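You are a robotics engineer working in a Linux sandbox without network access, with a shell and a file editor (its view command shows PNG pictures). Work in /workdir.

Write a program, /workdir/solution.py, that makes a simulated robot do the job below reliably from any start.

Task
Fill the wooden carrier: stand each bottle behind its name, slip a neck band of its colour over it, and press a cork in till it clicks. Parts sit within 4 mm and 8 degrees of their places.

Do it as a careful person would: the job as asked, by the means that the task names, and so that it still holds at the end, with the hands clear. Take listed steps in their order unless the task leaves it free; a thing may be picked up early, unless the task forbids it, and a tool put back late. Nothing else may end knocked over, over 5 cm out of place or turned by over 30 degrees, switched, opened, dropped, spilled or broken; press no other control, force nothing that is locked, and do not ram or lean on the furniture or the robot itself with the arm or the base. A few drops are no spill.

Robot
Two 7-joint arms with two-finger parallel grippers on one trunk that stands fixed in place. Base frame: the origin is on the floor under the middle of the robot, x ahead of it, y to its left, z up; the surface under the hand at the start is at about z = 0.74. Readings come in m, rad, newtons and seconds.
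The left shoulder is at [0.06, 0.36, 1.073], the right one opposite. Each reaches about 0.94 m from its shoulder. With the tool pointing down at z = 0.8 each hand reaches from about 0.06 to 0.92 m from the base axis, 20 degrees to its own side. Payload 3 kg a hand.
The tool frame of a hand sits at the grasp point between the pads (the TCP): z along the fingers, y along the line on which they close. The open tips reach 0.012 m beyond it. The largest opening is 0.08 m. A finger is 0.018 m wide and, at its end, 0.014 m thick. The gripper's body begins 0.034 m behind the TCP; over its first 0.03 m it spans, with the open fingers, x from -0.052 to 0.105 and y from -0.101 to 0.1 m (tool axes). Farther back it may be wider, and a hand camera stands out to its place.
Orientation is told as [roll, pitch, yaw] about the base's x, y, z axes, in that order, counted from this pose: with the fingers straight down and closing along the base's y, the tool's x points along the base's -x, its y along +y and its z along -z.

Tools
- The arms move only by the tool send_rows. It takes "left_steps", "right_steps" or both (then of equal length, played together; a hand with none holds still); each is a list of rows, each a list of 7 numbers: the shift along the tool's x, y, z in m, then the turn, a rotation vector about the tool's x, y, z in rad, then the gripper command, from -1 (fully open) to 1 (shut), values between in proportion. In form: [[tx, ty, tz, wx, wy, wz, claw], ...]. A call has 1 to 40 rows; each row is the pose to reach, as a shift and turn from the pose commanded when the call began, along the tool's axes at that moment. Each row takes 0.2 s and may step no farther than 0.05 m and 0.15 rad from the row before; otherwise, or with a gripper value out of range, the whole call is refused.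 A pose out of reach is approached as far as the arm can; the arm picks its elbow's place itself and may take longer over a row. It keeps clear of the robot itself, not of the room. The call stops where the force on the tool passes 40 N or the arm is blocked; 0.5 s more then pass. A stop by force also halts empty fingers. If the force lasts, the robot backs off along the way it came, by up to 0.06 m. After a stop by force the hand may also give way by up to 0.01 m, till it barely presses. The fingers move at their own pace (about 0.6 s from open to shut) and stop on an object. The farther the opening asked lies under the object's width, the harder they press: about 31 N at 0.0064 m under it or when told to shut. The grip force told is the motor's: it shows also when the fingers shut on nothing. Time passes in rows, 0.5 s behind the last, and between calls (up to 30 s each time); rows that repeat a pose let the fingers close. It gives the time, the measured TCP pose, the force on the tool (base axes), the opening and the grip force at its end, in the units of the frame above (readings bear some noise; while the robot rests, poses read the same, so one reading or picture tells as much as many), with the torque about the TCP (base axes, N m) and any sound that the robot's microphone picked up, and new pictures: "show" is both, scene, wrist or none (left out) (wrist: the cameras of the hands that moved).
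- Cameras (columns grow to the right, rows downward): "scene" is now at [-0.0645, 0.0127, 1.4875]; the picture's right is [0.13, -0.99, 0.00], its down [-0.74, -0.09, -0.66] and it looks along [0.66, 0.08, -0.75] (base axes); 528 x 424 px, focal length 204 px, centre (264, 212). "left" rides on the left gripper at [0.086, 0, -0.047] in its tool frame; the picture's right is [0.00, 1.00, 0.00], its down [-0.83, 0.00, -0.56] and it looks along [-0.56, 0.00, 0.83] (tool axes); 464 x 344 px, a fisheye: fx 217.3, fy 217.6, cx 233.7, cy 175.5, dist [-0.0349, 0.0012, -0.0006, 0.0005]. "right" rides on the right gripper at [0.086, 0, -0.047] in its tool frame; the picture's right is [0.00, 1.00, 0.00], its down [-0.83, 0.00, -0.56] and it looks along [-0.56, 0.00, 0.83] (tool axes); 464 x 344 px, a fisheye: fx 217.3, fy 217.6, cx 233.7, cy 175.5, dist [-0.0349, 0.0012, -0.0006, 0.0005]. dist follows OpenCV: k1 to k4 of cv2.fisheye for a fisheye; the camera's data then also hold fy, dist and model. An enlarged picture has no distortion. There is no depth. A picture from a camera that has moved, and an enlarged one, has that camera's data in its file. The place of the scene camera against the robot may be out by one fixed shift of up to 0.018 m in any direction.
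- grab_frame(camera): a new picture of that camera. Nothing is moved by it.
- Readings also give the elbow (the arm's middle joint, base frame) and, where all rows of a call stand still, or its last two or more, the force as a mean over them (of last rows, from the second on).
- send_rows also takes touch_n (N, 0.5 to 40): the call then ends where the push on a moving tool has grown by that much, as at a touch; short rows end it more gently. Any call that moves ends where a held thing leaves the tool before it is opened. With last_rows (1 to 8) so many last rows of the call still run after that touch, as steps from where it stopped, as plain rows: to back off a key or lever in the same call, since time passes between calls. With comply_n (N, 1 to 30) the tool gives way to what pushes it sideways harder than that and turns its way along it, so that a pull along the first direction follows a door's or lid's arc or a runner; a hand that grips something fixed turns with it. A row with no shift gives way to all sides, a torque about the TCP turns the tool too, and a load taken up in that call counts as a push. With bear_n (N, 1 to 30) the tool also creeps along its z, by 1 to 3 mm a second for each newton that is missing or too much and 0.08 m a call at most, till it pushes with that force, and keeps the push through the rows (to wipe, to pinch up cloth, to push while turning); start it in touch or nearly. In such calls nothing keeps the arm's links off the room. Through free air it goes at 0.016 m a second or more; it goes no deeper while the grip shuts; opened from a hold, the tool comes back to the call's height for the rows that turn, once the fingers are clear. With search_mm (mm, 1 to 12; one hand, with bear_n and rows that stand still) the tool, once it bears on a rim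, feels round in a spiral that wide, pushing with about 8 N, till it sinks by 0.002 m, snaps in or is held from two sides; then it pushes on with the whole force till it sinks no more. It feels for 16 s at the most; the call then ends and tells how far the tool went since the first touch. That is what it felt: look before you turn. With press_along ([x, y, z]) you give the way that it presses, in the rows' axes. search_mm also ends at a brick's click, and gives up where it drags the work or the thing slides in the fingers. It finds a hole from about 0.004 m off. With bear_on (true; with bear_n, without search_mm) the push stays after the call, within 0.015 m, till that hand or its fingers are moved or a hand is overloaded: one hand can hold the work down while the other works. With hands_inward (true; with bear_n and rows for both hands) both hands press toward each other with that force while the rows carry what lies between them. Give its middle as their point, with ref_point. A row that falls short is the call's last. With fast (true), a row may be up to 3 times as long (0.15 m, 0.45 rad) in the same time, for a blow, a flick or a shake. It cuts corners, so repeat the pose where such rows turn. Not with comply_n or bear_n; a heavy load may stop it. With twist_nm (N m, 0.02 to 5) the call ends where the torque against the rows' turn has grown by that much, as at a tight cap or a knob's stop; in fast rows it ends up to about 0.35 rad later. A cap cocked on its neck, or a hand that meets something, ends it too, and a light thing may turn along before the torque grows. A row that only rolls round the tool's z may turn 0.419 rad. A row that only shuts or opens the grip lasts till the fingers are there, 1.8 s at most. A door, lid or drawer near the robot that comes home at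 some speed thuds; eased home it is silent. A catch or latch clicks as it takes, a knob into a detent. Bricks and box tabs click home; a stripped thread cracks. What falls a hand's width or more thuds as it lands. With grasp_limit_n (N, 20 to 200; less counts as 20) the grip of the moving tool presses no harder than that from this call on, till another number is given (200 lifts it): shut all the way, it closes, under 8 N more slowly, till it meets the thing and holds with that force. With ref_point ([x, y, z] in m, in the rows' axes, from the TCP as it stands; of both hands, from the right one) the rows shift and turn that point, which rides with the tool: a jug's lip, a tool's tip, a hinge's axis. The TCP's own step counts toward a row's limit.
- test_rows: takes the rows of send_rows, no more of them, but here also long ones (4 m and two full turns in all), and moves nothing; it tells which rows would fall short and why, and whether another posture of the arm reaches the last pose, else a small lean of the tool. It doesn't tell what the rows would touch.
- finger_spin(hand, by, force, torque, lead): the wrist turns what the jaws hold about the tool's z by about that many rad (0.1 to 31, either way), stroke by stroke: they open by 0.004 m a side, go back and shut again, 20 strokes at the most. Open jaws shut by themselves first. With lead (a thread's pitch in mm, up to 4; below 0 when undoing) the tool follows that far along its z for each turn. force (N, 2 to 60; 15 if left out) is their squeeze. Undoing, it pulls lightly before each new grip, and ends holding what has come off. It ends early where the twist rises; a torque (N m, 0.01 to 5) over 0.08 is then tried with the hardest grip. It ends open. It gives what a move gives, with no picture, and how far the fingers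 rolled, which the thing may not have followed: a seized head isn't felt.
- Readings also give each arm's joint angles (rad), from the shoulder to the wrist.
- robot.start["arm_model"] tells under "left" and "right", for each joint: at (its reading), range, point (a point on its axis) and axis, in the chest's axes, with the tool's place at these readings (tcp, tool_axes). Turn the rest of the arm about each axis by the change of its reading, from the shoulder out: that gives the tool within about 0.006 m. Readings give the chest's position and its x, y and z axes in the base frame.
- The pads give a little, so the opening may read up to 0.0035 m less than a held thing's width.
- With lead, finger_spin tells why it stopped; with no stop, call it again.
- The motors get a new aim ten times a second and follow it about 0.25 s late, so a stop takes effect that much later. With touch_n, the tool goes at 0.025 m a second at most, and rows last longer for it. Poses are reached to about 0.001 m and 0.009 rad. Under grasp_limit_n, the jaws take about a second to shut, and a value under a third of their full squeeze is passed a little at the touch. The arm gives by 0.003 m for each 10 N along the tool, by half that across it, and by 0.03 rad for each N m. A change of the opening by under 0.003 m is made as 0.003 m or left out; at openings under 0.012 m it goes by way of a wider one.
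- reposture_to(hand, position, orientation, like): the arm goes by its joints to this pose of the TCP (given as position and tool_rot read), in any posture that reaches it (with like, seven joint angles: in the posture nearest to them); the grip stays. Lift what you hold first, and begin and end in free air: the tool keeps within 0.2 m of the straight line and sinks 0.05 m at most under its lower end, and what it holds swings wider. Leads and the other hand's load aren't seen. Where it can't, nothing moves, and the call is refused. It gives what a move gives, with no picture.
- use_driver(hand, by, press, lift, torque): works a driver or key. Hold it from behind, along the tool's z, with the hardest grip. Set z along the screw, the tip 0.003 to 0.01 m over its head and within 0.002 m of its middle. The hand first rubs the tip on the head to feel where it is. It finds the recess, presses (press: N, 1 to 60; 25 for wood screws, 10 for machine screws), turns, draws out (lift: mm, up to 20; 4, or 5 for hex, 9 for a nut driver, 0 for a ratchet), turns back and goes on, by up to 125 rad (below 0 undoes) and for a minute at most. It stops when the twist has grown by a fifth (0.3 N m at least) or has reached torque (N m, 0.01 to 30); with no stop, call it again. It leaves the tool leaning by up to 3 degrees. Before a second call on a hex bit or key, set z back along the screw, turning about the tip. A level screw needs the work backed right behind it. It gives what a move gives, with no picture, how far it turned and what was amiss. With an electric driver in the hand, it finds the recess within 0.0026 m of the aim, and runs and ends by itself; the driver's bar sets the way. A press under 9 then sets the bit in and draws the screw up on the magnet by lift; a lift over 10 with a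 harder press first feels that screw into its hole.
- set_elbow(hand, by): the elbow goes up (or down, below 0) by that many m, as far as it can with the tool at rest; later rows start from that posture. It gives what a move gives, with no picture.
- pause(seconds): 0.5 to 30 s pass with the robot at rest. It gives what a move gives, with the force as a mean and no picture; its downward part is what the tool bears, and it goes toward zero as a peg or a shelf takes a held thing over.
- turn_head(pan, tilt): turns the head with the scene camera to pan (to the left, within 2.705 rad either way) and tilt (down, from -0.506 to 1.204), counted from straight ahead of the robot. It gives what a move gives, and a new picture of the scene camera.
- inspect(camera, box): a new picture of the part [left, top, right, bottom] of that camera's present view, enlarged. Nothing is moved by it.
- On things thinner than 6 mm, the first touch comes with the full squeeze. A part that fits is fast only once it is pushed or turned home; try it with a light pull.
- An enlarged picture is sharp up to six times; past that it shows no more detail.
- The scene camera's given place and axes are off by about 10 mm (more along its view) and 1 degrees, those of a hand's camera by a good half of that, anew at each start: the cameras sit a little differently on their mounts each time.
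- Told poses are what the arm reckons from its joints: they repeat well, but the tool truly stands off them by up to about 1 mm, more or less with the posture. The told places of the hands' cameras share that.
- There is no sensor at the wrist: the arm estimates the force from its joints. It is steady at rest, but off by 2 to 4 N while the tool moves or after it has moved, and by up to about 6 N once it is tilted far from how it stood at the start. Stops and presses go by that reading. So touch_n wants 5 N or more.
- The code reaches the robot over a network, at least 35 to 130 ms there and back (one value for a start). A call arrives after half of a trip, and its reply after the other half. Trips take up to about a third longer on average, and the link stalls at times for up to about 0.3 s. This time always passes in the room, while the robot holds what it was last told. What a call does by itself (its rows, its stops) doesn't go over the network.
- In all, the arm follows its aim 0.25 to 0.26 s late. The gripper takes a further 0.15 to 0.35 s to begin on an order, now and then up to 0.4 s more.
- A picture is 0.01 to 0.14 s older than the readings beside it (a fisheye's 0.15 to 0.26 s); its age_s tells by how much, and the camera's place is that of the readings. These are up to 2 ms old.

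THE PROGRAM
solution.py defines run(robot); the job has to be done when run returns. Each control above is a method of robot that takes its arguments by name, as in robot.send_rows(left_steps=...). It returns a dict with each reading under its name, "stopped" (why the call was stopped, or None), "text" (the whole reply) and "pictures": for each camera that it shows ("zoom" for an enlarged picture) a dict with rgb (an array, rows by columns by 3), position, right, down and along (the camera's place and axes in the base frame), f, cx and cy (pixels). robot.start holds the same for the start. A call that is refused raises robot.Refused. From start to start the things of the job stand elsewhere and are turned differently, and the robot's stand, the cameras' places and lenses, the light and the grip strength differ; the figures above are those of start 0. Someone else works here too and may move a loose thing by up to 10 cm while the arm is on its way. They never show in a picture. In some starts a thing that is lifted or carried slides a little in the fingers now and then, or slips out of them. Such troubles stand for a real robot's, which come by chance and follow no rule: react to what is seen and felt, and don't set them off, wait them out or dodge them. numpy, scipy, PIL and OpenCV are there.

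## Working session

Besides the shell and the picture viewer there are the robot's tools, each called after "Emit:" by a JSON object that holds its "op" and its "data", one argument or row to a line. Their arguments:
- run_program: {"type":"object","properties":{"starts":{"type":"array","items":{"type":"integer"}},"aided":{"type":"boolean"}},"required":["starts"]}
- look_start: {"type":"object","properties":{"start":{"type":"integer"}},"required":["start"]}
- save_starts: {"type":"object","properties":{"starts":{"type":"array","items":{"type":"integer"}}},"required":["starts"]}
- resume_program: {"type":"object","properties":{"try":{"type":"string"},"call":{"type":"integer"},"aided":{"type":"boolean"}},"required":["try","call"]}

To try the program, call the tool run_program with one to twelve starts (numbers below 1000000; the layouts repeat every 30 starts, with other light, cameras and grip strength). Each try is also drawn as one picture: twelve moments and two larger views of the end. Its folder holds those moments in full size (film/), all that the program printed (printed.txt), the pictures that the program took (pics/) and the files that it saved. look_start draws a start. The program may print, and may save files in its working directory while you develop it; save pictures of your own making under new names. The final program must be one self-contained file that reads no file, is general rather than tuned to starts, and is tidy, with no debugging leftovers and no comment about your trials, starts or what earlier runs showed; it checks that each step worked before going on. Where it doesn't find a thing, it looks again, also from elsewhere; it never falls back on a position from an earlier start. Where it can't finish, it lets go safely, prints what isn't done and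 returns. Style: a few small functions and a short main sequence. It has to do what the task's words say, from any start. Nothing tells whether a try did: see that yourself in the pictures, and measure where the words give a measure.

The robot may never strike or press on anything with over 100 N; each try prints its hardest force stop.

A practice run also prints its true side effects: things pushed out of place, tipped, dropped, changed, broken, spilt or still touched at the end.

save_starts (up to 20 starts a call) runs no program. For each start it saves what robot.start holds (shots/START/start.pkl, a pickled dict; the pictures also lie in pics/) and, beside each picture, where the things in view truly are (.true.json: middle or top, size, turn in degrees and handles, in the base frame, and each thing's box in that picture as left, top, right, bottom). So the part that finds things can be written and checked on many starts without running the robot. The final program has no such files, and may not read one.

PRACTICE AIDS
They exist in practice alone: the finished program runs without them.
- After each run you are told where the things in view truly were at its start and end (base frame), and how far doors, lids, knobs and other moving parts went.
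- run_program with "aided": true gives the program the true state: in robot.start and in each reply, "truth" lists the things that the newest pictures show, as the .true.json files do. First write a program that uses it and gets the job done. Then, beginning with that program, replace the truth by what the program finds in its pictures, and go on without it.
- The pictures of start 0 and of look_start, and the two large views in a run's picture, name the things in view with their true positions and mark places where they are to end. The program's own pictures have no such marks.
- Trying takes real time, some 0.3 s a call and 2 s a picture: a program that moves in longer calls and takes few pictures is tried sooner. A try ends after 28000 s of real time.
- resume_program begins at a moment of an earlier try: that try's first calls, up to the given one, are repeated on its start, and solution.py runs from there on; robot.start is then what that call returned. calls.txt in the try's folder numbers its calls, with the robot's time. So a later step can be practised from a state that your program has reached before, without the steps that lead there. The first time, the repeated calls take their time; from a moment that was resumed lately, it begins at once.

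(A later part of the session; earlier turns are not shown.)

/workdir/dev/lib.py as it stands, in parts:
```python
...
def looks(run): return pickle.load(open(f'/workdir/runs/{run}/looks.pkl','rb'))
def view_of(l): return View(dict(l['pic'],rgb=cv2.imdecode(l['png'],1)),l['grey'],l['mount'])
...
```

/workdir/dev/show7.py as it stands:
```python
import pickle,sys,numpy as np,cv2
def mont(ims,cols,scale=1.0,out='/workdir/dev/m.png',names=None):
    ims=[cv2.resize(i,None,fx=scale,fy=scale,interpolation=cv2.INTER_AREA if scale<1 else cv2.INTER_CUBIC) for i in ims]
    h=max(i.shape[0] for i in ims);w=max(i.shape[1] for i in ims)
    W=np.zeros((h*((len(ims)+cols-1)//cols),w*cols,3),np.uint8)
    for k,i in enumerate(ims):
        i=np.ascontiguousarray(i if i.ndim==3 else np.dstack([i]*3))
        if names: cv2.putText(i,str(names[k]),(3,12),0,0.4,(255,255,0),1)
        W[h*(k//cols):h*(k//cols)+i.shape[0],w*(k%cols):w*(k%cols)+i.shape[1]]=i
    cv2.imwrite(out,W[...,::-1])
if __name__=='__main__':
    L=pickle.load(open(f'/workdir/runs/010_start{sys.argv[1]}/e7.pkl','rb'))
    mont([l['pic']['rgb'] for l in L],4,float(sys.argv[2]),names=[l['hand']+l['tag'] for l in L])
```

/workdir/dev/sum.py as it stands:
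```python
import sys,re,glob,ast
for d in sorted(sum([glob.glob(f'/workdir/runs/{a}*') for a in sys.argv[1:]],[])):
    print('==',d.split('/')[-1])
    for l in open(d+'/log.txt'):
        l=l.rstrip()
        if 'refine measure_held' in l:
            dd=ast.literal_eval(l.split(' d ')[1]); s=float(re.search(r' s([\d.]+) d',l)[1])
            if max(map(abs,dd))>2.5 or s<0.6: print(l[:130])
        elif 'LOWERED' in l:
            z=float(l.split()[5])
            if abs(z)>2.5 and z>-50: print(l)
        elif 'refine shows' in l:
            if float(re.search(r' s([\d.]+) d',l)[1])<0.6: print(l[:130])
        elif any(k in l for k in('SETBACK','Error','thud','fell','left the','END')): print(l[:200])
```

Emit:
{"op": "run_program", "data": {
  "starts": [7,41,43,38,35,36,42,44,46,48]
}}

```text
start 7: the program ran to its end; ended at 653 s after 349 calls; force stops 0; side effects: none; picture: runs/020_start7/film.png
truly, at the start (base frame, m): wooden carrier middle [0.745, 0.05, 0.767], turned -90.0 degrees; cherry cordial bottle middle [0.753, 0.299, 0.8], turned -70.0 degrees; neck band middle [0.542, -0.036, 0.748], turned -77.0 degrees; cherry cordial bottle middle [0.608, 0.218, 0.8], turned 152.0 degrees; neck band middle [0.586, 0.086, 0.748], turned -89.0 degrees; quince cordial bottle middle [0.92, 0.284, 0.8], turned 95.0 degrees; neck band middle [0.63, 0.023, 0.748], turned -100.0 degrees; quince cordial bottle middle [0.685, 0.229, 0.8], turned -87.0 degrees; neck band middle [0.612, -0.204, 0.748], turned -73.0 degrees; mint cordial bottle middle [0.632, 0.32, 0.8], turned -79.0 degrees; neck band middle [0.607, 0.15, 0.748], turned -101.0 degrees; mint cordial bottle middle [0.888, 0.124, 0.8], turned -85.0 degrees; neck band middle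 [0.571, 0.034, 0.748], turned -85.0 degrees; cork stopper middle [0.87, 0.023, 0.754], turned -153.0 degrees; cork stopper middle [0.886, -0.251, 0.754], turned 128.0 degrees; cork stopper middle [0.546, -0.208, 0.754], turned 11.0 degrees
truly, at the end (base frame, m): wooden carrier middle [0.747, 0.051, 0.767], turned -90.0 degrees; cherry cordial bottle middle [0.713, 0.12, 0.811], turned -85.0 degrees; neck band middle [0.782, 0.12, 0.847], turned -77.0 degrees; cherry cordial bottle middle [0.781, 0.119, 0.811], turned 144.0 degrees; neck band middle [0.715, 0.121, 0.847], turned -96.0 degrees; quince cordial bottle middle [0.713, 0.051, 0.811], turned 80.0 degrees; neck band middle [0.714, 0.05, 0.847], turned -137.0 degrees; quince cordial bottle middle [0.781, 0.052, 0.811], turned -94.0 degrees; neck band middle [0.781, 0.052, 0.847], turned -65.0 degrees; mint cordial bottle middle [0.781, -0.016, 0.811], turned -94.0 degrees; neck band middle [0.714, -0.018, 0.847], turned -146.0 degrees; mint cordial bottle middle [0.712, -0.018, 0.811], turned -93.0 degrees; neck band middle [0.783, -0.017, 0.847], turned -83.0 degrees; cork stopper middle [0.781, 0.052, 0.87], turned -149.0 degrees; cork stopper middle [0.713, 0.051, 0.87], turned 157.0 degrees; cork stopper middle [0.781, 0.119, 0.87], turned 26.0 degrees
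Setback: the band is not where it was
Setback: the band is not where it was

start 41: the program ran to its end; ended at 676 s after 367 calls; force stops 0; side effects: none; picture: runs/020_start41/film.png
truly, at the start (base frame, m): wooden carrier middle [0.707, 0.149, 0.767], turned -84.0 degrees; cherry cordial bottle middle [0.707, 0.419, 0.8], turned -64.0 degrees; neck band middle [0.459, 0.1, 0.748], turned 172.0 degrees; cherry cordial bottle middle [0.58, 0.321, 0.8], turned -101.0 degrees; neck band middle [0.527, 0.198, 0.748], turned -83.0 degrees; quince cordial bottle middle [0.82, 0.419, 0.8], turned -82.0 degrees; neck band middle [0.541, 0.111, 0.748], turned -86.0 degrees; quince cordial bottle middle [0.695, 0.341, 0.8], turned -88.0 degrees; neck band middle [0.587, -0.082, 0.748], turned -129.0 degrees; mint cordial bottle middle [0.624, 0.449, 0.8], turned -83.0 degrees; neck band middle [0.518, 0.267, 0.748], turned 170.0 degrees; mint cordial bottle middle [0.848, 0.193, 0.8], turned -104.0 degrees; neck band middle [0.548, 0.046, 0.748], turned -57.0 degrees; cork stopper middle [0.445, -0.045, 0.754], turned 168.0 degrees; cork stopper middle [0.738, -0.194, 0.752], turned 162.0 degrees; cork stopper middle [0.851, 0.096, 0.754], turned 175.0 degrees
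truly, at the end (base frame, m): wooden carrier middle [0.708, 0.151, 0.767], turned -84.0 degrees; cherry cordial bottle middle [0.735, 0.222, 0.811], turned -86.0 degrees; neck band middle [0.736, 0.221, 0.847], turned 172.0 degrees; cherry cordial bottle middle [0.667, 0.216, 0.811], turned -109.0 degrees; neck band middle [0.668, 0.214, 0.847], turned -90.0 degrees; quince cordial bottle middle [0.675, 0.149, 0.811], turned -113.0 degrees; neck band middle [0.675, 0.147, 0.847], turned -87.0 degrees; quince cordial bottle middle [0.742, 0.154, 0.811], turned -103.0 degrees; neck band middle [0.743, 0.154, 0.847], turned -122.0 degrees; mint cordial bottle middle [0.749, 0.086, 0.811], turned -114.0 degrees; neck band middle [0.75, 0.086, 0.847], turned 163.0 degrees; mint cordial bottle middle [0.681, 0.08, 0.811], turned -111.0 degrees; neck band middle [0.681, 0.081, 0.847], turned -57.0 degrees; cork stopper middle [0.735, 0.222, 0.87], turned 160.0 degrees; cork stopper middle [0.667, 0.216, 0.87], turned 113.0 degrees; cork stopper middle [0.749, 0.086, 0.87], turned -163.0 degrees
Setback: the cork is not where it was
Setback: the cork is not where it was

start 43: the program ran to its end; ended at 645 s after 350 calls; force stops 0; side effects: none; picture: runs/020_start43/film.png
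truly, at the start (base frame, m): wooden carrier middle [0.754, 0.053, 0.767], turned -91.0 degrees; cherry cordial bottle middle [0.766, 0.317, 0.8], turned -67.0 degrees; neck band middle [0.55, -0.104, 0.748], turned -99.0 degrees; cherry cordial bottle middle [0.675, 0.223, 0.8], turned -115.0 degrees; neck band middle [0.586, 0.073, 0.748], turned -111.0 degrees; quince cordial bottle middle [0.849, 0.332, 0.8], turned 17.0 degrees; neck band middle [0.595, 0.004, 0.748], turned -91.0 degrees; quince cordial bottle middle [0.763, 0.242, 0.8], turned -97.0 degrees; neck band middle [0.654, -0.241, 0.748], turned -102.0 degrees; mint cordial bottle middle [0.651, 0.309, 0.8], turned -67.0 degrees; neck band middle [0.593, 0.209, 0.748], turned 129.0 degrees; mint cordial bottle middle [0.849, 0.25, 0.8], turned -98.0 degrees; neck band middle [0.612, -0.062, 0.748], turned -90.0 degrees; cork stopper middle [0.589, -0.253, 0.754], turned 75.0 degrees; cork stopper middle [0.9, -0.069, 0.754], turned -85.0 degrees; cork stopper middle [0.669, -0.151, 0.754], turned 5.0 degrees
truly, at the end (base frame, m): wooden carrier middle [0.755, 0.054, 0.767], turned -91.0 degrees; cherry cordial bottle middle [0.723, 0.123, 0.811], turned -89.0 degrees; neck band middle [0.724, 0.122, 0.847], turned -92.0 degrees; cherry cordial bottle middle [0.79, 0.122, 0.811], turned -122.0 degrees; neck band middle [0.791, 0.122, 0.847], turned -119.0 degrees; quince cordial bottle middle [0.722, 0.055, 0.811], turned -6.0 degrees; neck band middle [0.791, 0.053, 0.847], turned -98.0 degrees; quince cordial bottle middle [0.79, 0.054, 0.811], turned -112.0 degrees; neck band middle [0.723, 0.056, 0.847], turned -79.0 degrees; mint cordial bottle middle [0.789, -0.015, 0.811], turned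 -89.0 degrees; neck band middle [0.791, -0.016, 0.847], turned 99.0 degrees; mint cordial bottle middle [0.721, -0.014, 0.811], turned -120.0 degrees; neck band middle [0.721, -0.014, 0.847], turned -120.0 degrees; cork stopper middle [0.723, 0.123, 0.87], turned 98.0 degrees; cork stopper middle [0.79, 0.122, 0.87], turned 61.0 degrees; cork stopper middle [0.721, -0.014, 0.87], turned -9.0 degrees
Setback: the cork is not where it was
Setback: the cork is not where it was

start 38: the program ran to its end; ended at 618 s after 332 calls; force stops 0; side effects: none; picture: runs/020_start38/film.png
truly, at the start (base frame, m): wooden carrier middle [0.728, 0.093, 0.767], turned -90.0 degrees; cherry cordial bottle middle [0.762, 0.353, 0.8], turned -92.0 degrees; neck band middle [0.611, -0.063, 0.748], turned -97.0 degrees; cherry cordial bottle middle [0.668, 0.271, 0.8], turned -122.0 degrees; neck band middle [0.602, 0.127, 0.748], turned -85.0 degrees; quince cordial bottle middle [0.913, 0.354, 0.8], turned -86.0 degrees; neck band middle [0.604, 0.068, 0.748], turned -99.0 degrees; quince cordial bottle middle [0.762, 0.285, 0.8], turned -99.0 degrees; neck band middle [0.567, -0.17, 0.748], turned 51.0 degrees; mint cordial bottle middle [0.679, 0.382, 0.8], turned -34.0 degrees; neck band middle [0.58, 0.207, 0.748], turned -96.0 degrees; mint cordial bottle middle [0.887, 0.275, 0.8], turned -128.0 degrees; neck band middle [0.607, 0.006, 0.748], turned -72.0 degrees; cork stopper middle [0.534, 0.075, 0.754], turned 67.0 degrees; cork stopper middle [0.876, 0.097, 0.754], turned -20.0 degrees; cork stopper middle [0.634, -0.244, 0.754], turned -94.0 degrees
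truly, at the end (base frame, m): wooden carrier middle [0.728, 0.093, 0.767], turned -90.0 degrees; cherry cordial bottle middle [0.761, 0.161, 0.811], turned -114.0 degrees; neck band middle [0.761, 0.161, 0.847], turned -44.0 degrees; cherry cordial bottle middle [0.694, 0.16, 0.811], turned -137.0 degrees; neck band middle [0.694, 0.16, 0.847], turned -115.0 degrees; quince cordial bottle middle [0.694, 0.092, 0.811], turned -109.0 degrees; neck band middle [0.695, 0.092, 0.847], turned -136.0 degrees; quince cordial bottle middle [0.763, 0.094, 0.811], turned -114.0 degrees; neck band middle [0.763, 0.094, 0.847], turned 59.0 degrees; mint cordial bottle middle [0.763, 0.025, 0.811], turned -57.0 degrees; neck band middle [0.763, 0.024, 0.847], turned -112.0 degrees; mint cordial bottle middle [0.695, 0.025, 0.811], turned -150.0 degrees; neck band middle [0.695, 0.025, 0.847], turned -109.0 degrees; cork stopper middle [0.695, 0.025, 0.87], turned 67.0 degrees; cork stopper middle [0.763, 0.094, 0.87], turned 131.0 degrees; cork stopper middle [0.694, 0.092, 0.87], turned -72.0 degrees

start 35: the program ran to its end; ended at 566 s after 311 calls; force stops 0; side effects: none; picture: runs/020_start35/film.png
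truly, at the start (base frame, m): wooden carrier middle [0.753, -0.011, 0.767], turned -91.0 degrees; cherry cordial bottle middle [0.759, 0.28, 0.8], turned -82.0 degrees; neck band middle [0.514, -0.065, 0.748], turned -78.0 degrees; cherry cordial bottle middle [0.623, 0.172, 0.8], turned -102.0 degrees; neck band middle [0.626, 0.035, 0.748], turned -109.0 degrees; quince cordial bottle middle [0.826, 0.259, 0.8], turned -99.0 degrees; neck band middle [0.623, -0.038, 0.748], turned -90.0 degrees; quince cordial bottle middle [0.693, 0.155, 0.8], turned -77.0 degrees; neck band middle [0.536, -0.201, 0.748], turned -76.0 degrees; mint cordial bottle middle [0.691, 0.265, 0.8], turned -100.0 degrees; neck band middle [0.619, 0.104, 0.748], turned 170.0 degrees; mint cordial bottle middle [0.834, 0.167, 0.8], turned -86.0 degrees; neck band middle [0.587, -0.132, 0.748], turned -102.0 degrees; cork stopper middle [0.561, 0.07, 0.754], turned -56.0 degrees; cork stopper middle [0.649, -0.326, 0.754], turned -45.0 degrees; cork stopper middle [0.892, -0.198, 0.754], turned -172.0 degrees
truly, at the end (base frame, m): wooden carrier middle [0.753, -0.011, 0.767], turned -91.0 degrees; cherry cordial bottle middle [0.79, 0.056, 0.811], turned -96.0 degrees; neck band middle [0.791, 0.056, 0.847], turned -64.0 degrees; cherry cordial bottle middle [0.722, 0.058, 0.811], turned -109.0 degrees; neck band middle [0.722, 0.058, 0.847], turned -131.0 degrees; quince cordial bottle middle [0.788, -0.011, 0.811], turned -137.0 degrees; neck band middle [0.787, -0.011, 0.847], turned -59.0 degrees; quince cordial bottle middle [0.72, -0.01, 0.811], turned -92.0 degrees; neck band middle [0.721, -0.01, 0.847], turned -61.0 degrees; mint cordial bottle middle [0.786, -0.079,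 0.811], turned -123.0 degrees; neck band middle [0.718, -0.077, 0.847], turned 154.0 degrees; mint cordial bottle middle [0.717, -0.077, 0.811], turned -94.0 degrees; neck band middle [0.787, -0.081, 0.847], turned -118.0 degrees; cork stopper middle [0.717, -0.077, 0.87], turned -72.0 degrees; cork stopper middle [0.72, -0.01, 0.87], turned -8.0 degrees; cork stopper middle [0.722, 0.058, 0.87], turned -141.0 degrees

start 36: the program ran to its end; ended at 566 s after 315 calls; force stops 0; side effects: none; picture: runs/020_start36/film.png
truly, at the start (base frame, m): wooden carrier middle [0.7, 0.041, 0.767], turned -89.0 degrees; cherry cordial bottle middle [0.718, 0.33, 0.8], turned -85.0 degrees; neck band middle [0.592, -0.135, 0.748], turned -77.0 degrees; cherry cordial bottle middle [0.543, 0.226, 0.8], turned -134.0 degrees; neck band middle [0.535, 0.091, 0.748], turned -58.0 degrees; quince cordial bottle middle [0.799, 0.302, 0.8], turned -98.0 degrees; neck band middle [0.57, 0.034, 0.748], turned -85.0 degrees; quince cordial bottle middle [0.717, 0.223, 0.8], turned -107.0 degrees; neck band middle [0.537, -0.257, 0.748], turned -31.0 degrees; mint cordial bottle middle [0.638, 0.274, 0.8], turned -54.0 degrees; neck band middle [0.556, 0.149, 0.748], turned -90.0 degrees; mint cordial bottle middle [0.831, 0.23, 0.8], turned -21.0 degrees; neck band middle [0.583, -0.068, 0.748], turned -89.0 degrees; cork stopper middle [0.476, 0.129, 0.754], turned -164.0 degrees; cork stopper middle [0.825, -0.246, 0.754], turned -51.0 degrees; cork stopper middle [0.832, -0.062, 0.754], turned 38.0 degrees
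truly, at the end (base frame, m): wooden carrier middle [0.7, 0.041, 0.767], turned -89.0 degrees; cherry cordial bottle middle [0.665, 0.109, 0.811], turned -106.0 degrees; neck band middle [0.666, 0.108, 0.847], turned -127.0 degrees; cherry cordial bottle middle [0.732, 0.109, 0.811], turned -141.0 degrees; neck band middle [0.733, 0.109, 0.847], turned -66.0 degrees; quince cordial bottle middle [0.735, 0.042, 0.811], turned -113.0 degrees; neck band middle [0.736, 0.041, 0.847], turned -126.0 degrees; quince cordial bottle middle [0.667, 0.041, 0.811], turned -121.0 degrees; neck band middle [0.668, 0.04, 0.847], turned -7.0 degrees; mint cordial bottle middle [0.736, -0.027, 0.811], turned -77.0 degrees; neck band middle [0.735, -0.029, 0.847], turned -142.0 degrees; mint cordial bottle middle [0.668, -0.028, 0.811], turned -43.0 degrees; neck band middle [0.667, -0.028, 0.847], turned -150.0 degrees; cork stopper middle [0.736, -0.027, 0.87], turned -165.0 degrees; cork stopper middle [0.668, -0.028, 0.87], turned -30.0 degrees; cork stopper middle [0.665, 0.109, 0.87], turned 173.0 degrees
Setback: the band is not where it was
Setback: the band is not where it was

start 42: the program ran to its end; ended at 552 s after 306 calls; force stops 0; side effects: none; picture: runs/020_start42/film.png
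truly, at the start (base frame, m): wooden carrier middle [0.654, 0.095, 0.767], turned -91.0 degrees; cherry cordial bottle middle [0.663, 0.397, 0.8], turned 128.0 degrees; neck band middle [0.542, -0.066, 0.748], turned -100.0 degrees; cherry cordial bottle middle [0.51, 0.276, 0.8], turned -100.0 degrees; neck band middle [0.526, 0.139, 0.748], turned -104.0 degrees; quince cordial bottle middle [0.749, 0.344, 0.8], turned -70.0 degrees; neck band middle [0.489, 0.081, 0.748], turned -110.0 degrees; quince cordial bottle middle [0.619, 0.264, 0.8], turned -98.0 degrees; neck band middle [0.483, -0.121, 0.748], turned -72.0 degrees; mint cordial bottle middle [0.551, 0.382, 0.8], turned -71.0 degrees; neck band middle [0.452, 0.167, 0.748], turned -73.0 degrees; mint cordial bottle middle [0.708, 0.262, 0.8], turned -82.0 degrees; neck band middle [0.452, 0.018, 0.748], turned -67.0 degrees; cork stopper middle [0.409, -0.081, 0.754], turned 18.0 degrees; cork stopper middle [0.784, 0.143, 0.754], turned 13.0 degrees; cork stopper middle [0.842, -0.136, 0.754], turned 178.0 degrees
truly, at the end (base frame, m): wooden carrier middle [0.654, 0.095, 0.767], turned -91.0 degrees; cherry cordial bottle middle [0.622, 0.164, 0.811], turned 105.0 degrees; neck band middle [0.622, 0.164, 0.847], turned -138.0 degrees; cherry cordial bottle middle [0.689, 0.162, 0.811], turned -114.0 degrees; neck band middle [0.689, 0.162, 0.847], turned -137.0 degrees; quince cordial bottle middle [0.689, 0.094, 0.811], turned -93.0 degrees; neck band middle [0.621, 0.095, 0.847], turned -117.0 degrees; quince cordial bottle middle [0.62, 0.095, 0.811], turned -113.0 degrees; neck band middle [0.687, 0.094, 0.847], turned -64.0 degrees; mint cordial bottle middle [0.619, 0.028, 0.811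], turned -102.0 degrees; neck band middle [0.685, 0.027, 0.847], turned -81.0 degrees; mint cordial bottle middle [0.686, 0.025, 0.811], turned -105.0 degrees; neck band middle [0.621, 0.028, 0.847], turned -59.0 degrees; cork stopper middle [0.689, 0.094, 0.87], turned 33.0 degrees; cork stopper middle [0.619, 0.028, 0.87], turned 156.0 degrees; cork stopper middle [0.62, 0.095, 0.87], turned -159.0 degrees

start 44: the program ran to its end; ended at 585 s after 323 calls; force stops 0; side effects: none; picture: runs/020_start44/film.png
truly, at the start (base frame, m): wooden carrier middle [0.632, 0.206, 0.767], turned -88.0 degrees; cherry cordial bottle middle [0.668, 0.48, 0.8], turned -86.0 degrees; neck band middle [0.532, 0.045, 0.748], turned -77.0 degrees; cherry cordial bottle middle [0.552, 0.372, 0.8], turned -101.0 degrees; neck band middle [0.499, 0.23, 0.748], turned 97.0 degrees; quince cordial bottle middle [0.805, 0.415, 0.8], turned -52.0 degrees; neck band middle [0.49, 0.169, 0.748], turned -88.0 degrees; quince cordial bottle middle [0.655, 0.382, 0.8], turned -108.0 degrees; neck band middle [0.518, -0.119, 0.748], turned -57.0 degrees; mint cordial bottle middle [0.597, 0.462, 0.8], turned -55.0 degrees; neck band middle [0.513, 0.293, 0.748], turned -86.0 degrees; mint cordial bottle middle [0.766, 0.335, 0.8], turned -103.0 degrees; neck band middle [0.498, 0.099, 0.748], turned -87.0 degrees; cork stopper middle [0.436, 0.248, 0.754], turned -38.0 degrees; cork stopper middle [0.525, -0.188, 0.754], turned 131.0 degrees; cork stopper middle [0.83, 0.211, 0.754], turned 0.0 degrees
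truly, at the end (base frame, m): wooden carrier middle [0.632, 0.206, 0.767], turned -88.0 degrees; cherry cordial bottle middle [0.595, 0.273, 0.811], turned -101.0 degrees; neck band middle [0.665, 0.275, 0.847], turned -122.0 degrees; cherry cordial bottle middle [0.664, 0.275, 0.811], turned -101.0 degrees; neck band middle [0.595, 0.272, 0.847], turned 66.0 degrees; quince cordial bottle middle [0.598, 0.205, 0.811], turned -81.0 degrees; neck band middle [0.599, 0.204, 0.847], turned -119.0 degrees; quince cordial bottle middle [0.666, 0.207, 0.811], turned -129.0 degrees; neck band middle [0.666, 0.208, 0.847], turned -49.0 degrees; mint cordial bottle middle [0.6, 0.137, 0.811], turned -85.0 degrees; neck band middle [0.601, 0.136, 0.847], turned -101.0 degrees; mint cordial bottle middle [0.669, 0.14, 0.811], turned -126.0 degrees; neck band middle [0.67, 0.139, 0.847], turned -117.0 degrees; cork stopper middle [0.669, 0.14, 0.87], turned -46.0 degrees; cork stopper middle [0.666, 0.207, 0.87], turned 154.0 degrees; cork stopper middle [0.598, 0.205, 0.87], turned -23.0 degrees
Setback: the cork is not where it was
Setback: the cork is not where it was

start 46: the program ran to its end; ended at 667 s after 385 calls; force stops 0; side effects: none; picture: runs/020_start46/film.png
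truly, at the start (base frame, m): wooden carrier middle [0.695, 0.1, 0.767], turned -90.0 degrees; cherry cordial bottle middle [0.7, 0.363, 0.8], turned -65.0 degrees; neck band middle [0.605, -0.128, 0.748], turned -89.0 degrees; cherry cordial bottle middle [0.542, 0.253, 0.8], turned -136.0 degrees; neck band middle [0.566, 0.12, 0.748], turned -91.0 degrees; quince cordial bottle middle [0.856, 0.362, 0.8], turned -74.0 degrees; neck band middle [0.582, 0.063, 0.748], turned -85.0 degrees; quince cordial bottle middle [0.698, 0.29, 0.8], turned -96.0 degrees; neck band middle [0.466, -0.192, 0.748], turned -59.0 degrees; mint cordial bottle middle [0.559, 0.371, 0.8], turned -43.0 degrees; neck band middle [0.58, 0.178, 0.748], turned 179.0 degrees; mint cordial bottle middle [0.807, 0.282, 0.8], turned -83.0 degrees; neck band middle [0.59, -0.059, 0.748], turned -81.0 degrees; cork stopper middle [0.89, -0.124, 0.754], turned 59.0 degrees; cork stopper middle [0.498, 0.105, 0.754], turned 122.0 degrees; cork stopper middle [0.644, -0.286, 0.754], turned -77.0 degrees
truly, at the end (base frame, m): wooden carrier middle [0.695, 0.1, 0.767], turned -90.0 degrees; cherry cordial bottle middle [0.73, 0.168, 0.811], turned -87.0 degrees; neck band middle [0.73, 0.168, 0.847], turned -141.0 degrees; cherry cordial bottle middle [0.661, 0.168, 0.811], turned -144.0 degrees; neck band middle [0.662, 0.169, 0.847], turned -124.0 degrees; quince cordial bottle middle [0.662, 0.099, 0.811], turned -95.0 degrees; neck band middle [0.661, 0.098, 0.847], turned -106.0 degrees; quince cordial bottle middle [0.73, 0.1, 0.811], turned -111.0 degrees; neck band middle [0.731, 0.1, 0.847], turned -44.0 degrees; mint cordial bottle middle [0.729, 0.031, 0.811], turned -65.0 degrees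; neck band middle [0.663, 0.03, 0.847], turned 164.0 degrees; mint cordial bottle middle [0.661, 0.031, 0.811], turned -105.0 degrees; neck band middle [0.73, 0.031, 0.847], turned -126.0 degrees; cork stopper middle [0.89, -0.124, 0.754], turned 59.0 degrees; cork stopper middle [0.729, 0.031, 0.87], turned 129.0 degrees; cork stopper middle [0.661, 0.031, 0.87], turned -53.0 degrees
Setback: the hand touched something on its way to the cork
Setback: the hand touched something on its way to the cork
Setback: the hand touched something on its way to the cork
Setback: the hand touched something on its way to the cork
Setback: the hand touched something on its way to the cork
Setback: the hand touched something on its way to the cork
Setback: the hand touched something on its way to the cork
Setback: the hand touched something on its way to the cork
Setback: the hand touched something on its way to the cork
Setback: the hand touched something on its way to the cork
Setback: the hand touched something on its way to the cork
Setback: the hand touched something on its way to the cork
Setback: the hand touched something on its way to the cork
Setback: the hand touched something on its way to the cork
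Setback: the hand touched something on its way to the cork
Setback: the hand touched something on its way to the cork
Not done: the cork in the front row, middle hole.
Not done: the cork in the front row, left hole.

start 48: the program ran to its end; ended at 579 s after 335 calls; force stops 0; side effects: none; picture: runs/020_start48/film.png
truly, at the start (base frame, m): wooden carrier middle [0.645, 0.1, 0.767], turned -90.0 degrees; cherry cordial bottle middle [0.653, 0.349, 0.8], turned -70.0 degrees; neck band middle [0.427, 0.05, 0.748], turned -161.0 degrees; cherry cordial bottle middle [0.575, 0.273, 0.8], turned -115.0 degrees; neck band middle [0.467, 0.124, 0.748], turned -81.0 degrees; quince cordial bottle middle [0.833, 0.371, 0.8], turned 56.0 degrees; neck band middle [0.524, 0.124, 0.748], turned -111.0 degrees; quince cordial bottle middle [0.646, 0.283, 0.8], turned -90.0 degrees; neck band middle [0.562, -0.25, 0.748], turned 176.0 degrees; mint cordial bottle middle [0.577, 0.394, 0.8], turned -92.0 degrees; neck band middle [0.457, 0.198, 0.748], turned -100.0 degrees; mint cordial bottle middle [0.763, 0.271, 0.8], turned -91.0 degrees; neck band middle [0.511, 0.014, 0.748], turned -109.0 degrees; cork stopper middle [0.507, -0.153, 0.754], turned 111.0 degrees; cork stopper middle [0.567, -0.15, 0.754], turned 126.0 degrees; cork stopper middle [0.735, -0.056, 0.754], turned -19.0 degrees
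truly, at the end (base frame, m): wooden carrier middle [0.645, 0.1, 0.767], turned -90.0 degrees; cherry cordial bottle middle [0.68, 0.169, 0.811], turned -92.0 degrees; neck band middle [0.612, 0.169, 0.847], turned -161.0 degrees; cherry cordial bottle middle [0.611, 0.168, 0.811], turned -130.0 degrees; neck band middle [0.68, 0.169, 0.847], turned -89.0 degrees; quince cordial bottle middle [0.612, 0.1, 0.811], turned 33.0 degrees; neck band middle [0.681, 0.1, 0.847], turned -149.0 degrees; quince cordial bottle middle [0.68, 0.101, 0.811], turned -105.0 degrees; neck band middle [0.611, 0.099, 0.847], turned -147.0 degrees; mint cordial bottle middle [0.611, 0.032, 0.811], turned -122.0 degrees; neck band middle [0.679, 0.032, 0.847], turned -116.0 degrees; mint cordial bottle middle [0.679, 0.032, 0.811], turned -114.0 degrees; neck band middle [0.612, 0.032, 0.847], turned -124.0 degrees; cork stopper middle [0.68, 0.101, 0.87], turned 118.0 degrees; cork stopper middle [0.68, 0.169, 0.87], turned 89.0 degrees; cork stopper middle [0.612, 0.1, 0.87], turned 41.0 degrees
Setback: the band is not where it was
Setback: the band is not where it was
```

```bash
cd /workdir; python3 dev/sum.py 020 | grep -v "hand touched" | cut -c1-140 | head -90; grep -m1 -B12 -A12 "hand touched" runs/020_start46/log.txt | cut -c1-170
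```

```text
== 020_start35
 348.5 LOWERED band over seat 32.9 off [-0.1, -0.2]
 565.8 END cpu 28.7
== 020_start36
 248.8 SETBACK the band is not where it was
 258.6 SETBACK the band is not where it was
 345.8 refine measure_held band/yellow foot[0.9, -0.6, 16.5] ax[0.2, 0.0, -1.0] s0.00 d [0.9, -0.6, 0.2]
 345.8 refine measure_held band/yellow foot[-3.5, -0.2, 22.7] ax[6.2, 0.0, -1.0] s1.00 d [-3.3, -0.2, 0.9]
 345.8 refine measure_held band/yellow foot[4.2, -1.1, 11.5] ax[-28.2, -0.0, -0.9] s0.38 d [-2.0, -0.1, -0.0]
 345.8 refine measure_held band/yellow foot[-8.4, -0.2, 23.9] ax[31.0, 0.0, -0.8] s0.55 d [-5.0, -0.2, 2.6]
 345.8 refine measure_held band/yellow foot[12.0, -1.2, 11.8] ax[-41.3, 0.0, -0.7] s0.38 d [0.0, -0.1, -0.7]
 345.8 refine measure_held band/yellow foot[-9.2, 0.2, 22.6] ax[41.4, -0.0, -0.7] s0.76 d [-4.1, 0.2, 1.1]
 368.7 refine measure_held band/red foot[-0.1, -0.0, 16.0] ax[-0.2, 0.0, -1.0] s0.00 d [0.0, -0.0, 0.0]
 368.7 refine measure_held band/red foot[-2.1, -0.0, 22.6] ax[4.6, -0.0, -1.0] s1.00 d [0.1, -0.0, 3.7]
 368.7 refine measure_held band/red foot[4.2, -0.0, 12.2] ax[-28.3, 0.0, -0.9] s0.42 d [-2.4, -0.0, 0.1]
 368.7 refine measure_held band/red foot[-7.4, -0.0, 24.0] ax[30.1, 0.0, -0.9] s0.52 d [-3.9, -0.0, 3.0]
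 368.7 refine measure_held band/red foot[18.3, 1.0, 11.0] ax[-48.3, -0.0, -0.5] s0.55 d [5.9, 1.0, -2.0]
 566.0 END cpu 28.6
== 020_start38
 618.3 END cpu 32.2
== 020_start41
 128.1 refine measure_held cork/cork foot[12.9, -0.2, 19.6] ax[-31.4, -0.0, -0.8] s0.38 d [-0.5, -0.2, -0.3]
 128.1 refine measure_held cork/cork foot[9.8, -2.5, 19.8] ax[-30.2, 0.0, -0.8] s0.73 d [-6.2, -1.6, 2.0]
 128.1 refine measure_held cork/cork foot[13.3, -1.2, 19.2] ax[-37.2, -0.0, -0.8] s0.50 d [-5.9, -1.2, 2.1]
 128.1 refine measure_held cork/cork foot[6.2, -1.0, 18.9] ax[-20.1, 0.0, -0.9] s0.56 d [-0.2, -0.1, -2.1]
 128.1 refine measure_held cork/cork foot[23.3, 0.2, 14.7] ax[-50.6, 0.0, -0.5] s0.30 d [-0.1, 0.2, 0.8]
 128.1 refine measure_held cork/cork foot[4.5, 1.1, 20.5] ax[-18.9, -0.0, -0.9] s0.59 d [5.6, 0.2, 1.8]
 128.1 refine measure_held cork/cork foot[31.2, 0.2, 6.8] ax[-57.0, 0.0, -0.1] s0.39 d [4.4, 0.2, -3.6]
 128.1 refine measure_held cork/cork foot[-8.4, 0.9, 16.0] ax[10.9, 0.0, -1.0] s0.29 d [-1.1, 0.0, -2.3]
 429.2 SETBACK the cork is not where it was
 438.6 SETBACK the cork is not where it was
 577.4 refine measure_held cork/cork foot[9.7, -0.0, 21.7] ax[-23.4, -0.0, -0.9] s0.57 d [-0.5, -0.0, -0.2]
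 577.4 refine measure_held cork/cork foot[10.8, 1.5, 21.9] ax[-25.9, -0.0, -0.9] s0.94 d [2.9, -0.4, -2.8]
 577.4 refine measure_held cork/cork foot[6.0, 0.9, 27.2] ax[-6.7, -0.0, -1.0] s0.47 d [0.4, -0.1, 0.3]
 577.4 refine measure_held cork/cork foot[24.7, -0.9, 17.7] ax[-48.2, 0.0, -0.5] s0.39 d [2.0, -0.0, -1.2]
 577.4 refine measure_held cork/cork foot[1.5, 0.7, 29.5] ax[-1.2, -0.0, -1.0] s0.44 d [1.7, -0.2, 2.5]
 577.4 refine measure_held cork/cork foot[23.2, -0.2, 17.6] ax[-50.9, 0.0, -0.5] s0.38 d [-3.3, -0.2, 2.6]
 577.4 refine measure_held cork/cork foot[-4.2, 1.7, 30.9] ax[17.7, -0.0, -1.0] s0.30 d [2.1, 0.8, 5.3]
 581.5 LOWERED cork over seat 15.9 off [-0.3, 0.4]
 585.5 LOWERED cork over seat 15.7 off [-0.1, 0.4]
 592.9 refine shows cork/cork foot[675.7, 148.8, 856.0] ax[0.0, 0.0, 1.0] s0.37 d [0.6, 1.2, 0.0]
 675.8 END cpu 31.5
== 020_start42
 240.3 LOWERED band over seat 32.7 off [0.2, 0.0]
 552.0 END cpu 25.1
== 020_start43
 150.5 SETBACK the cork is not where it was
 160.6 SETBACK the cork is not where it was
 645.3 END cpu 34.1
== 020_start44
 421.7 SETBACK the cork is not where it was
 431.2 SETBACK the cork is not where it was
 585.4 END cpu 28.4
== 020_start46
 457.4 LOWERED cork over seat 14.1 off [-0.2, 0.6]
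 667.3 END cpu 32.7
== 020_start48
 231.4 SETBACK the band is not where it was
 241.0 SETBACK the band is not where it was
 397.9 LOWERED cork over seat 3.5 off [1.1, -0.1]
 579.1 END cpu 29.6
== 020_start7
 129.7 refine measure_held cork/cork foot[13.6, -0.1, 25.2] ax[-33.4, -0.0, -0.8] s0.46 d [-0.6, -0.1, -0.2]
 129.7 refine measure_held cork/cork foot[13.3, -3.1, 24.1] ax[-35.7, -0.0, -0.8] s0.57 d [-3.9, -0.3, -0.0]
 129.7 refine measure_held cork/cork foot[8.6, -5.5, 25.5] ax[-22.3, 0.0, -0.9] s0.55 d [-1.2, 0.1, 0.6]
 129.7 refine measure_held cork/cork foot[20.1, -4.9, 21.8] ax[-45.4, 0.0, -0.6] s0.28 d [-0.3, -0.2, -1.5]
 129.7 refine measure_held cork/cork foot[8.5, -3.9, 25.4] ax[-22.6, 0.0, -0.9] s0.52 d [1.7, 0.8, -0.8]
 129.7 refine measure_held cork/cork foot[23.2, 1.4, 18.3] ax[-51.9, -0.0, -0.4] s0.25 d [-1.1, 0.4, -1.6]
 129.7 refine measure_held cork/cork foot[2.4, -3.9, 26.4] ax[-13.5, -0.0, -1.0] s0.29 d [1.7, -0.1, -0.3]
 129.7 refine measure_held cork/cork foot[31.3, 0.7, 13.0] ax[-56.6, 0.0, -0.1] s0.28 d [4.3, -0.2, -2.6]
 129.7 refine measure_held cork/cork foot[-6.2, -3.5, 24.8] ax[4.6, 0.0, -1.0] s0.20 d [-0.7, 0.3, -1.7]
 247.7 LOWERED bottle over seat 34.0 off [1.0, -0.0]
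 314.7 SETBACK the band is not where it was
 324.5 SETBACK the band is not where it was
 653.4 END cpu 35.6
 470.5  #270 r press 13 [662.1, 33.9, 896.5] tw-3 tl0 F [1.6, -0.5, 2.0] w 0.0 TOUCH heard: snap
 471.2  #271 r rise 1 [661.2, 33.8, 925.7] tw-3 tl0 F [1.4, 1.4, 2.7] w 0.0 
 471.2 === BRING cork (-0.5, 0)
 471.2 plan (-0.5, 0) cost 2.91 left cork/cork foot[854.7, 109.4, 740.0] ax[0.0, -0.0, 1.0] s0.91 tw-163 tl-24 True
 475.9  #272 r park 20 [380.1, -469.7, 1122.9] tw19 tl-0 F [2.3, -0.5, 3.2] w 0.0 
 483.7  #273 l visit 34 [836.2, 133.9, 970.0] tw-164 tl-5 F [-2.7, -1.3, 1.5] w 0.0452 
 483.7  #274 look 102 ['visit', 'confirm']
 483.7 plan (-0.5, 0) cost 2.21 left cork/cork foot[854.6, 108.8, 740.0] ax[0.0, -0.0, 1.0] s0.89 tw-162 tl-24 True
 487.1  #275 l take 13 [853.9, 108.6, 803.9] tw-163 tl-24 F [-2.2, 0.1, -0.2] w 0.0452 
 487.1  #276 look 103 ['take', 'bring']
 487.1 seen cork/cork foot[855.3, 108.9, 740.0] ax[0.0, -0.0, 1.0] s0.96 d [0.7, 0.1, -0.0]
 489.6  #277 l take 10 [859.9, 105.8, 789.4] tw-162 tl-25 F [-2.9, -0.3, -0.6] w 0.0452 stopped in row 10 (left hand): the arm was blocked (forearm on something outside);
 489.6 SETBACK the hand touched something on its way to the cork
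 490.4  #278 l set_fingers 1 [860.3, 105.6, 789.6] tw-162 tl-25 F [-3.0, -0.2, -0.8] w 0.0452  the left forearm leant on something, up to 9 N hardest press of base, trunk
 491.8  #279 l rise 4 [860.4, 106.2, 923.4] tw-162 tl-25 F [-0.6, 0.2, -0.9] w 0.0452  the left forearm leant on something, up to 9 N hardest press of base, trunk or arm 
 491.8 === BRING cork (-0.5, 0)
 491.8 plan (-0.5, 0) cost 2.21 left cork/cork foot[854.6, 108.8, 740.0] ax[0.0, -0.0, 1.0] s0.89 tw-162 tl-24 True
 494.9  #280 l visit 12 [836.1, 133.7, 971.4] tw-164 tl-5 F [-0.6, -0.7, -0.8] w 0.0452  hardest press of base, trunk or arm so far: 44 N
 494.9  #281 look 104 ['visit', 'confirm']
 494.9 plan (-0.5, 0) cost 2.21 left cork/cork foot[854.5, 109.0, 740.0] ax[0.0, -0.0, 1.0] s0.93 tw-162 tl-24 True
 498.3  #282 l take 13 [854.4, 108.9, 803.8] tw-162 tl-24 F [-1.2, 0.2, 0.5] w 0.0452  hardest press of base, trunk or arm so far: 44 N
 498.3  #283 look 105 ['take', 'bring']
 498.3 seen cork/cork foot[855.2, 108.9, 740.0] ax[0.0, -0.0, 1.0] s0.96 d [0.6, -0.1, -0.0]
 500.8  #284 l take 10 [859.6, 105.5, 788.3] tw-162 tl-25 F [-0.9, -0.3, -0.9] w 0.0452 stopped in row 9 (left hand): the arm was blocked (forearm on something outside); 
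 500.8 SETBACK the hand touched something on its way to the cork
```

```bash
cd /workdir && cat dev/v7.py; for a in "020_start41 128.1" "020_start41 577.4" "020_start41 592.9" "020_start7 129.7" "020_start36 345.8" "018_start0 524.9"; do set -- $a; grep "^ *$2 .*look" runs/$1/log.txt | cut -c1-80; done; sed -n '/^ 577.4/,/^ 600/p' runs/020_start41/log.txt | grep -v "refine measure_held" | cut -c1-150 | head -30
```

```text
from lib import *
# in-hand pictures of a kind: run:idx
ims=[];names=[]
for a in sys.argv[3:]:
    run,idx=a.split(':'); L=looks(run)
    for i in map(int,idx.split(',')):
        l=L[i]; v=view_of(l); im=np.clip(v.picture['rgb']*(110/l['grey'].mean()),0,255).astype(np.uint8); held=part_of(l['held']); pose=l['pose']
        h=in_base(held,pose); fit=refine(v,h,(.001,.001,.001,.02,.02,1e-6),h.kind.grip); draw(v,fit,im)
        if h.kind is CORK:
            for u in v.pixels(circles(fit.foot,fit.axis,((7,0),),40)[0]): cv2.circle(im,tuple(np.round(u).astype(int).tolist()),0,(255,0,255),-1)
        ims.append(im); names.append('%s:%d %s'%(run,i,l['who'][0]))
mont(ims,int(sys.argv[1]),float(sys.argv[2]),names=names)
 128.1  #56 look 22 ['measure_held', 'set_down']
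 577.4  #313 look 111 ['measure_carrier', 'line_up']
 577.4  #314 look 112 ['measure_held', 'line_up']
 592.9  #329 look 119 ['insert', 'bring']
 129.7  #56 look 22 ['measure_held', 'set_down']
 345.8  #189 look 74 ['measure_carrier', 'line_up']
 345.8  #190 look 75 ['measure_held', 'line_up']
 524.9  #296 look 109 ['measure_held', 'set_down']
 577.4  #312 r carry 17 [675.1, 147.5, 912.0] tw6 tl24 F [-0.1, 0.7, -2.2] w 0.0281 
 577.4  #313 look 111 ['measure_carrier', 'line_up']
 577.4 track [-0.2, 0.5, -2.3] 0.75
 577.4 refine line_up bottle/yellow foot[675.6, 148.3, 751.0] ax[0.0, 0.0, 1.0] s0.72 d [0.5, 0.5, 0.0]
 577.4  #314 look 112 ['measure_held', 'line_up']
 579.1  #315 r line_up 4 [676.0, 150.5, 913.6] tw6 tl28 F [0.0, 0.5, -2.3] w 0.0281 
 579.1  #316 look 113 ['measure_carrier', 'line_up']
 579.1 track [0.0, 0.1, -2.3] 0.75
 579.1 refine line_up bottle/yellow foot[675.5, 148.4, 751.0] ax[0.0, 0.0, 1.0] s0.74 d [0.5, 0.5, 0.0]
 579.1  #317 look 114 ['measure_held', 'line_up']
 581.5  #318 r lower 9 [675.3, 150.7, 896.0] tw6 tl28 F [0.5, -1.2, -1.2] w 0.0281 TOUCH
 581.5 LOWERED cork over seat 15.9 off [-0.3, 0.4]
 583.1  #319 r insert 5 [675.5, 150.0, 913.3] tw6 tl28 F [-0.2, -0.4, -2.4] w 0.0281 
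 583.1  #320 look 115 ['measure_carrier', 'line_up']
 583.1 track [0.1, -0.3, -0.1] 0.74
 583.1 refine line_up bottle/yellow foot[675.4, 148.2, 751.0] ax[0.0, 0.0, 1.0] s0.74 d [0.3, 0.6, 0.0]
 583.1  #321 look 116 ['measure_held', 'line_up']
 585.5  #322 r lower 9 [675.7, 150.3, 895.9] tw6 tl28 F [0.0, -0.5, -0.6] w 0.0281 TOUCH
 585.5 LOWERED cork over seat 15.7 off [-0.1, 0.4]
 587.1  #323 r insert 5 [675.7, 149.3, 913.3] tw6 tl28 F [0.2, 0.4, -1.3] w 0.0281 
 587.1  #324 look 117 ['measure_carrier', 'line_up']
 587.1 track [-0.1, 0.0, -0.2] 0.79
 587.1 refine line_up bottle/yellow foot[675.3, 148.3, 751.0] ax[0.0, 0.0, 1.0] s0.68 d [0.3, 0.6, 0.0]
 587.1  #325 look 118 ['measure_held', 'line_up']
 589.7  #326 r lower 9 [674.6, 148.5, 881.7] tw5 tl28 F [-3.0, -2.2, 3.8] w 0.0281 
 589.7 LOWERED cork over seat 1.3 off [-0.2, -0.2]
 591.3  #327 r set_fingers 1 [674.4, 148.3, 881.7] tw5 tl27 F [-0.9, -0.3, -2.0] w 0.045 
 592.9  #328 r rise 5 [674.6, 148.8, 917.4] tw5 tl27 F [0.1, -0.3, -1.7] w 0.045 
 592.9  #329 look 119 ['insert', 'bring']
 592.9 refine shows cork/cork foot[675.7, 148.8, 856.0] ax[0.0, 0.0, 1.0] s0.37 d [0.6, 1.2, 0.0]
```

```bash
cd /workdir/dev && python3 v7.py 4 0.8 020_start41:22,112,116 020_start7:22 020_start36:75 018_start0:109 020_start36:101,106 && cp m.png m1.png && python3 - <<'E'
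from lib import *
l=looks('020_start41')[119]; print(l['who'])
mont([view_of(l).picture['rgb']],1,1.0)
E
grep -n "measure_held" ../runs/020_start36/log.txt | grep look | tail -7 | cut -c1-70
```

```text
['insert', 'bring', 'persist']
379: 390.8  #216 look 85 ['measure_held', 'line_up']
405: 420.1  #233 look 90 ['measure_held', 'line_up']
431: 448.6  #250 look 95 ['measure_held', 'line_up']
458: 481.6  #268 look 100 ['measure_held', 'line_up']
464: 483.3  #271 look 102 ['measure_held', 'line_up']
490: 511.1  #288 look 107 ['measure_held', 'line_up']
517: 548.4  #306 look 112 ['measure_held', 'line_up']
```

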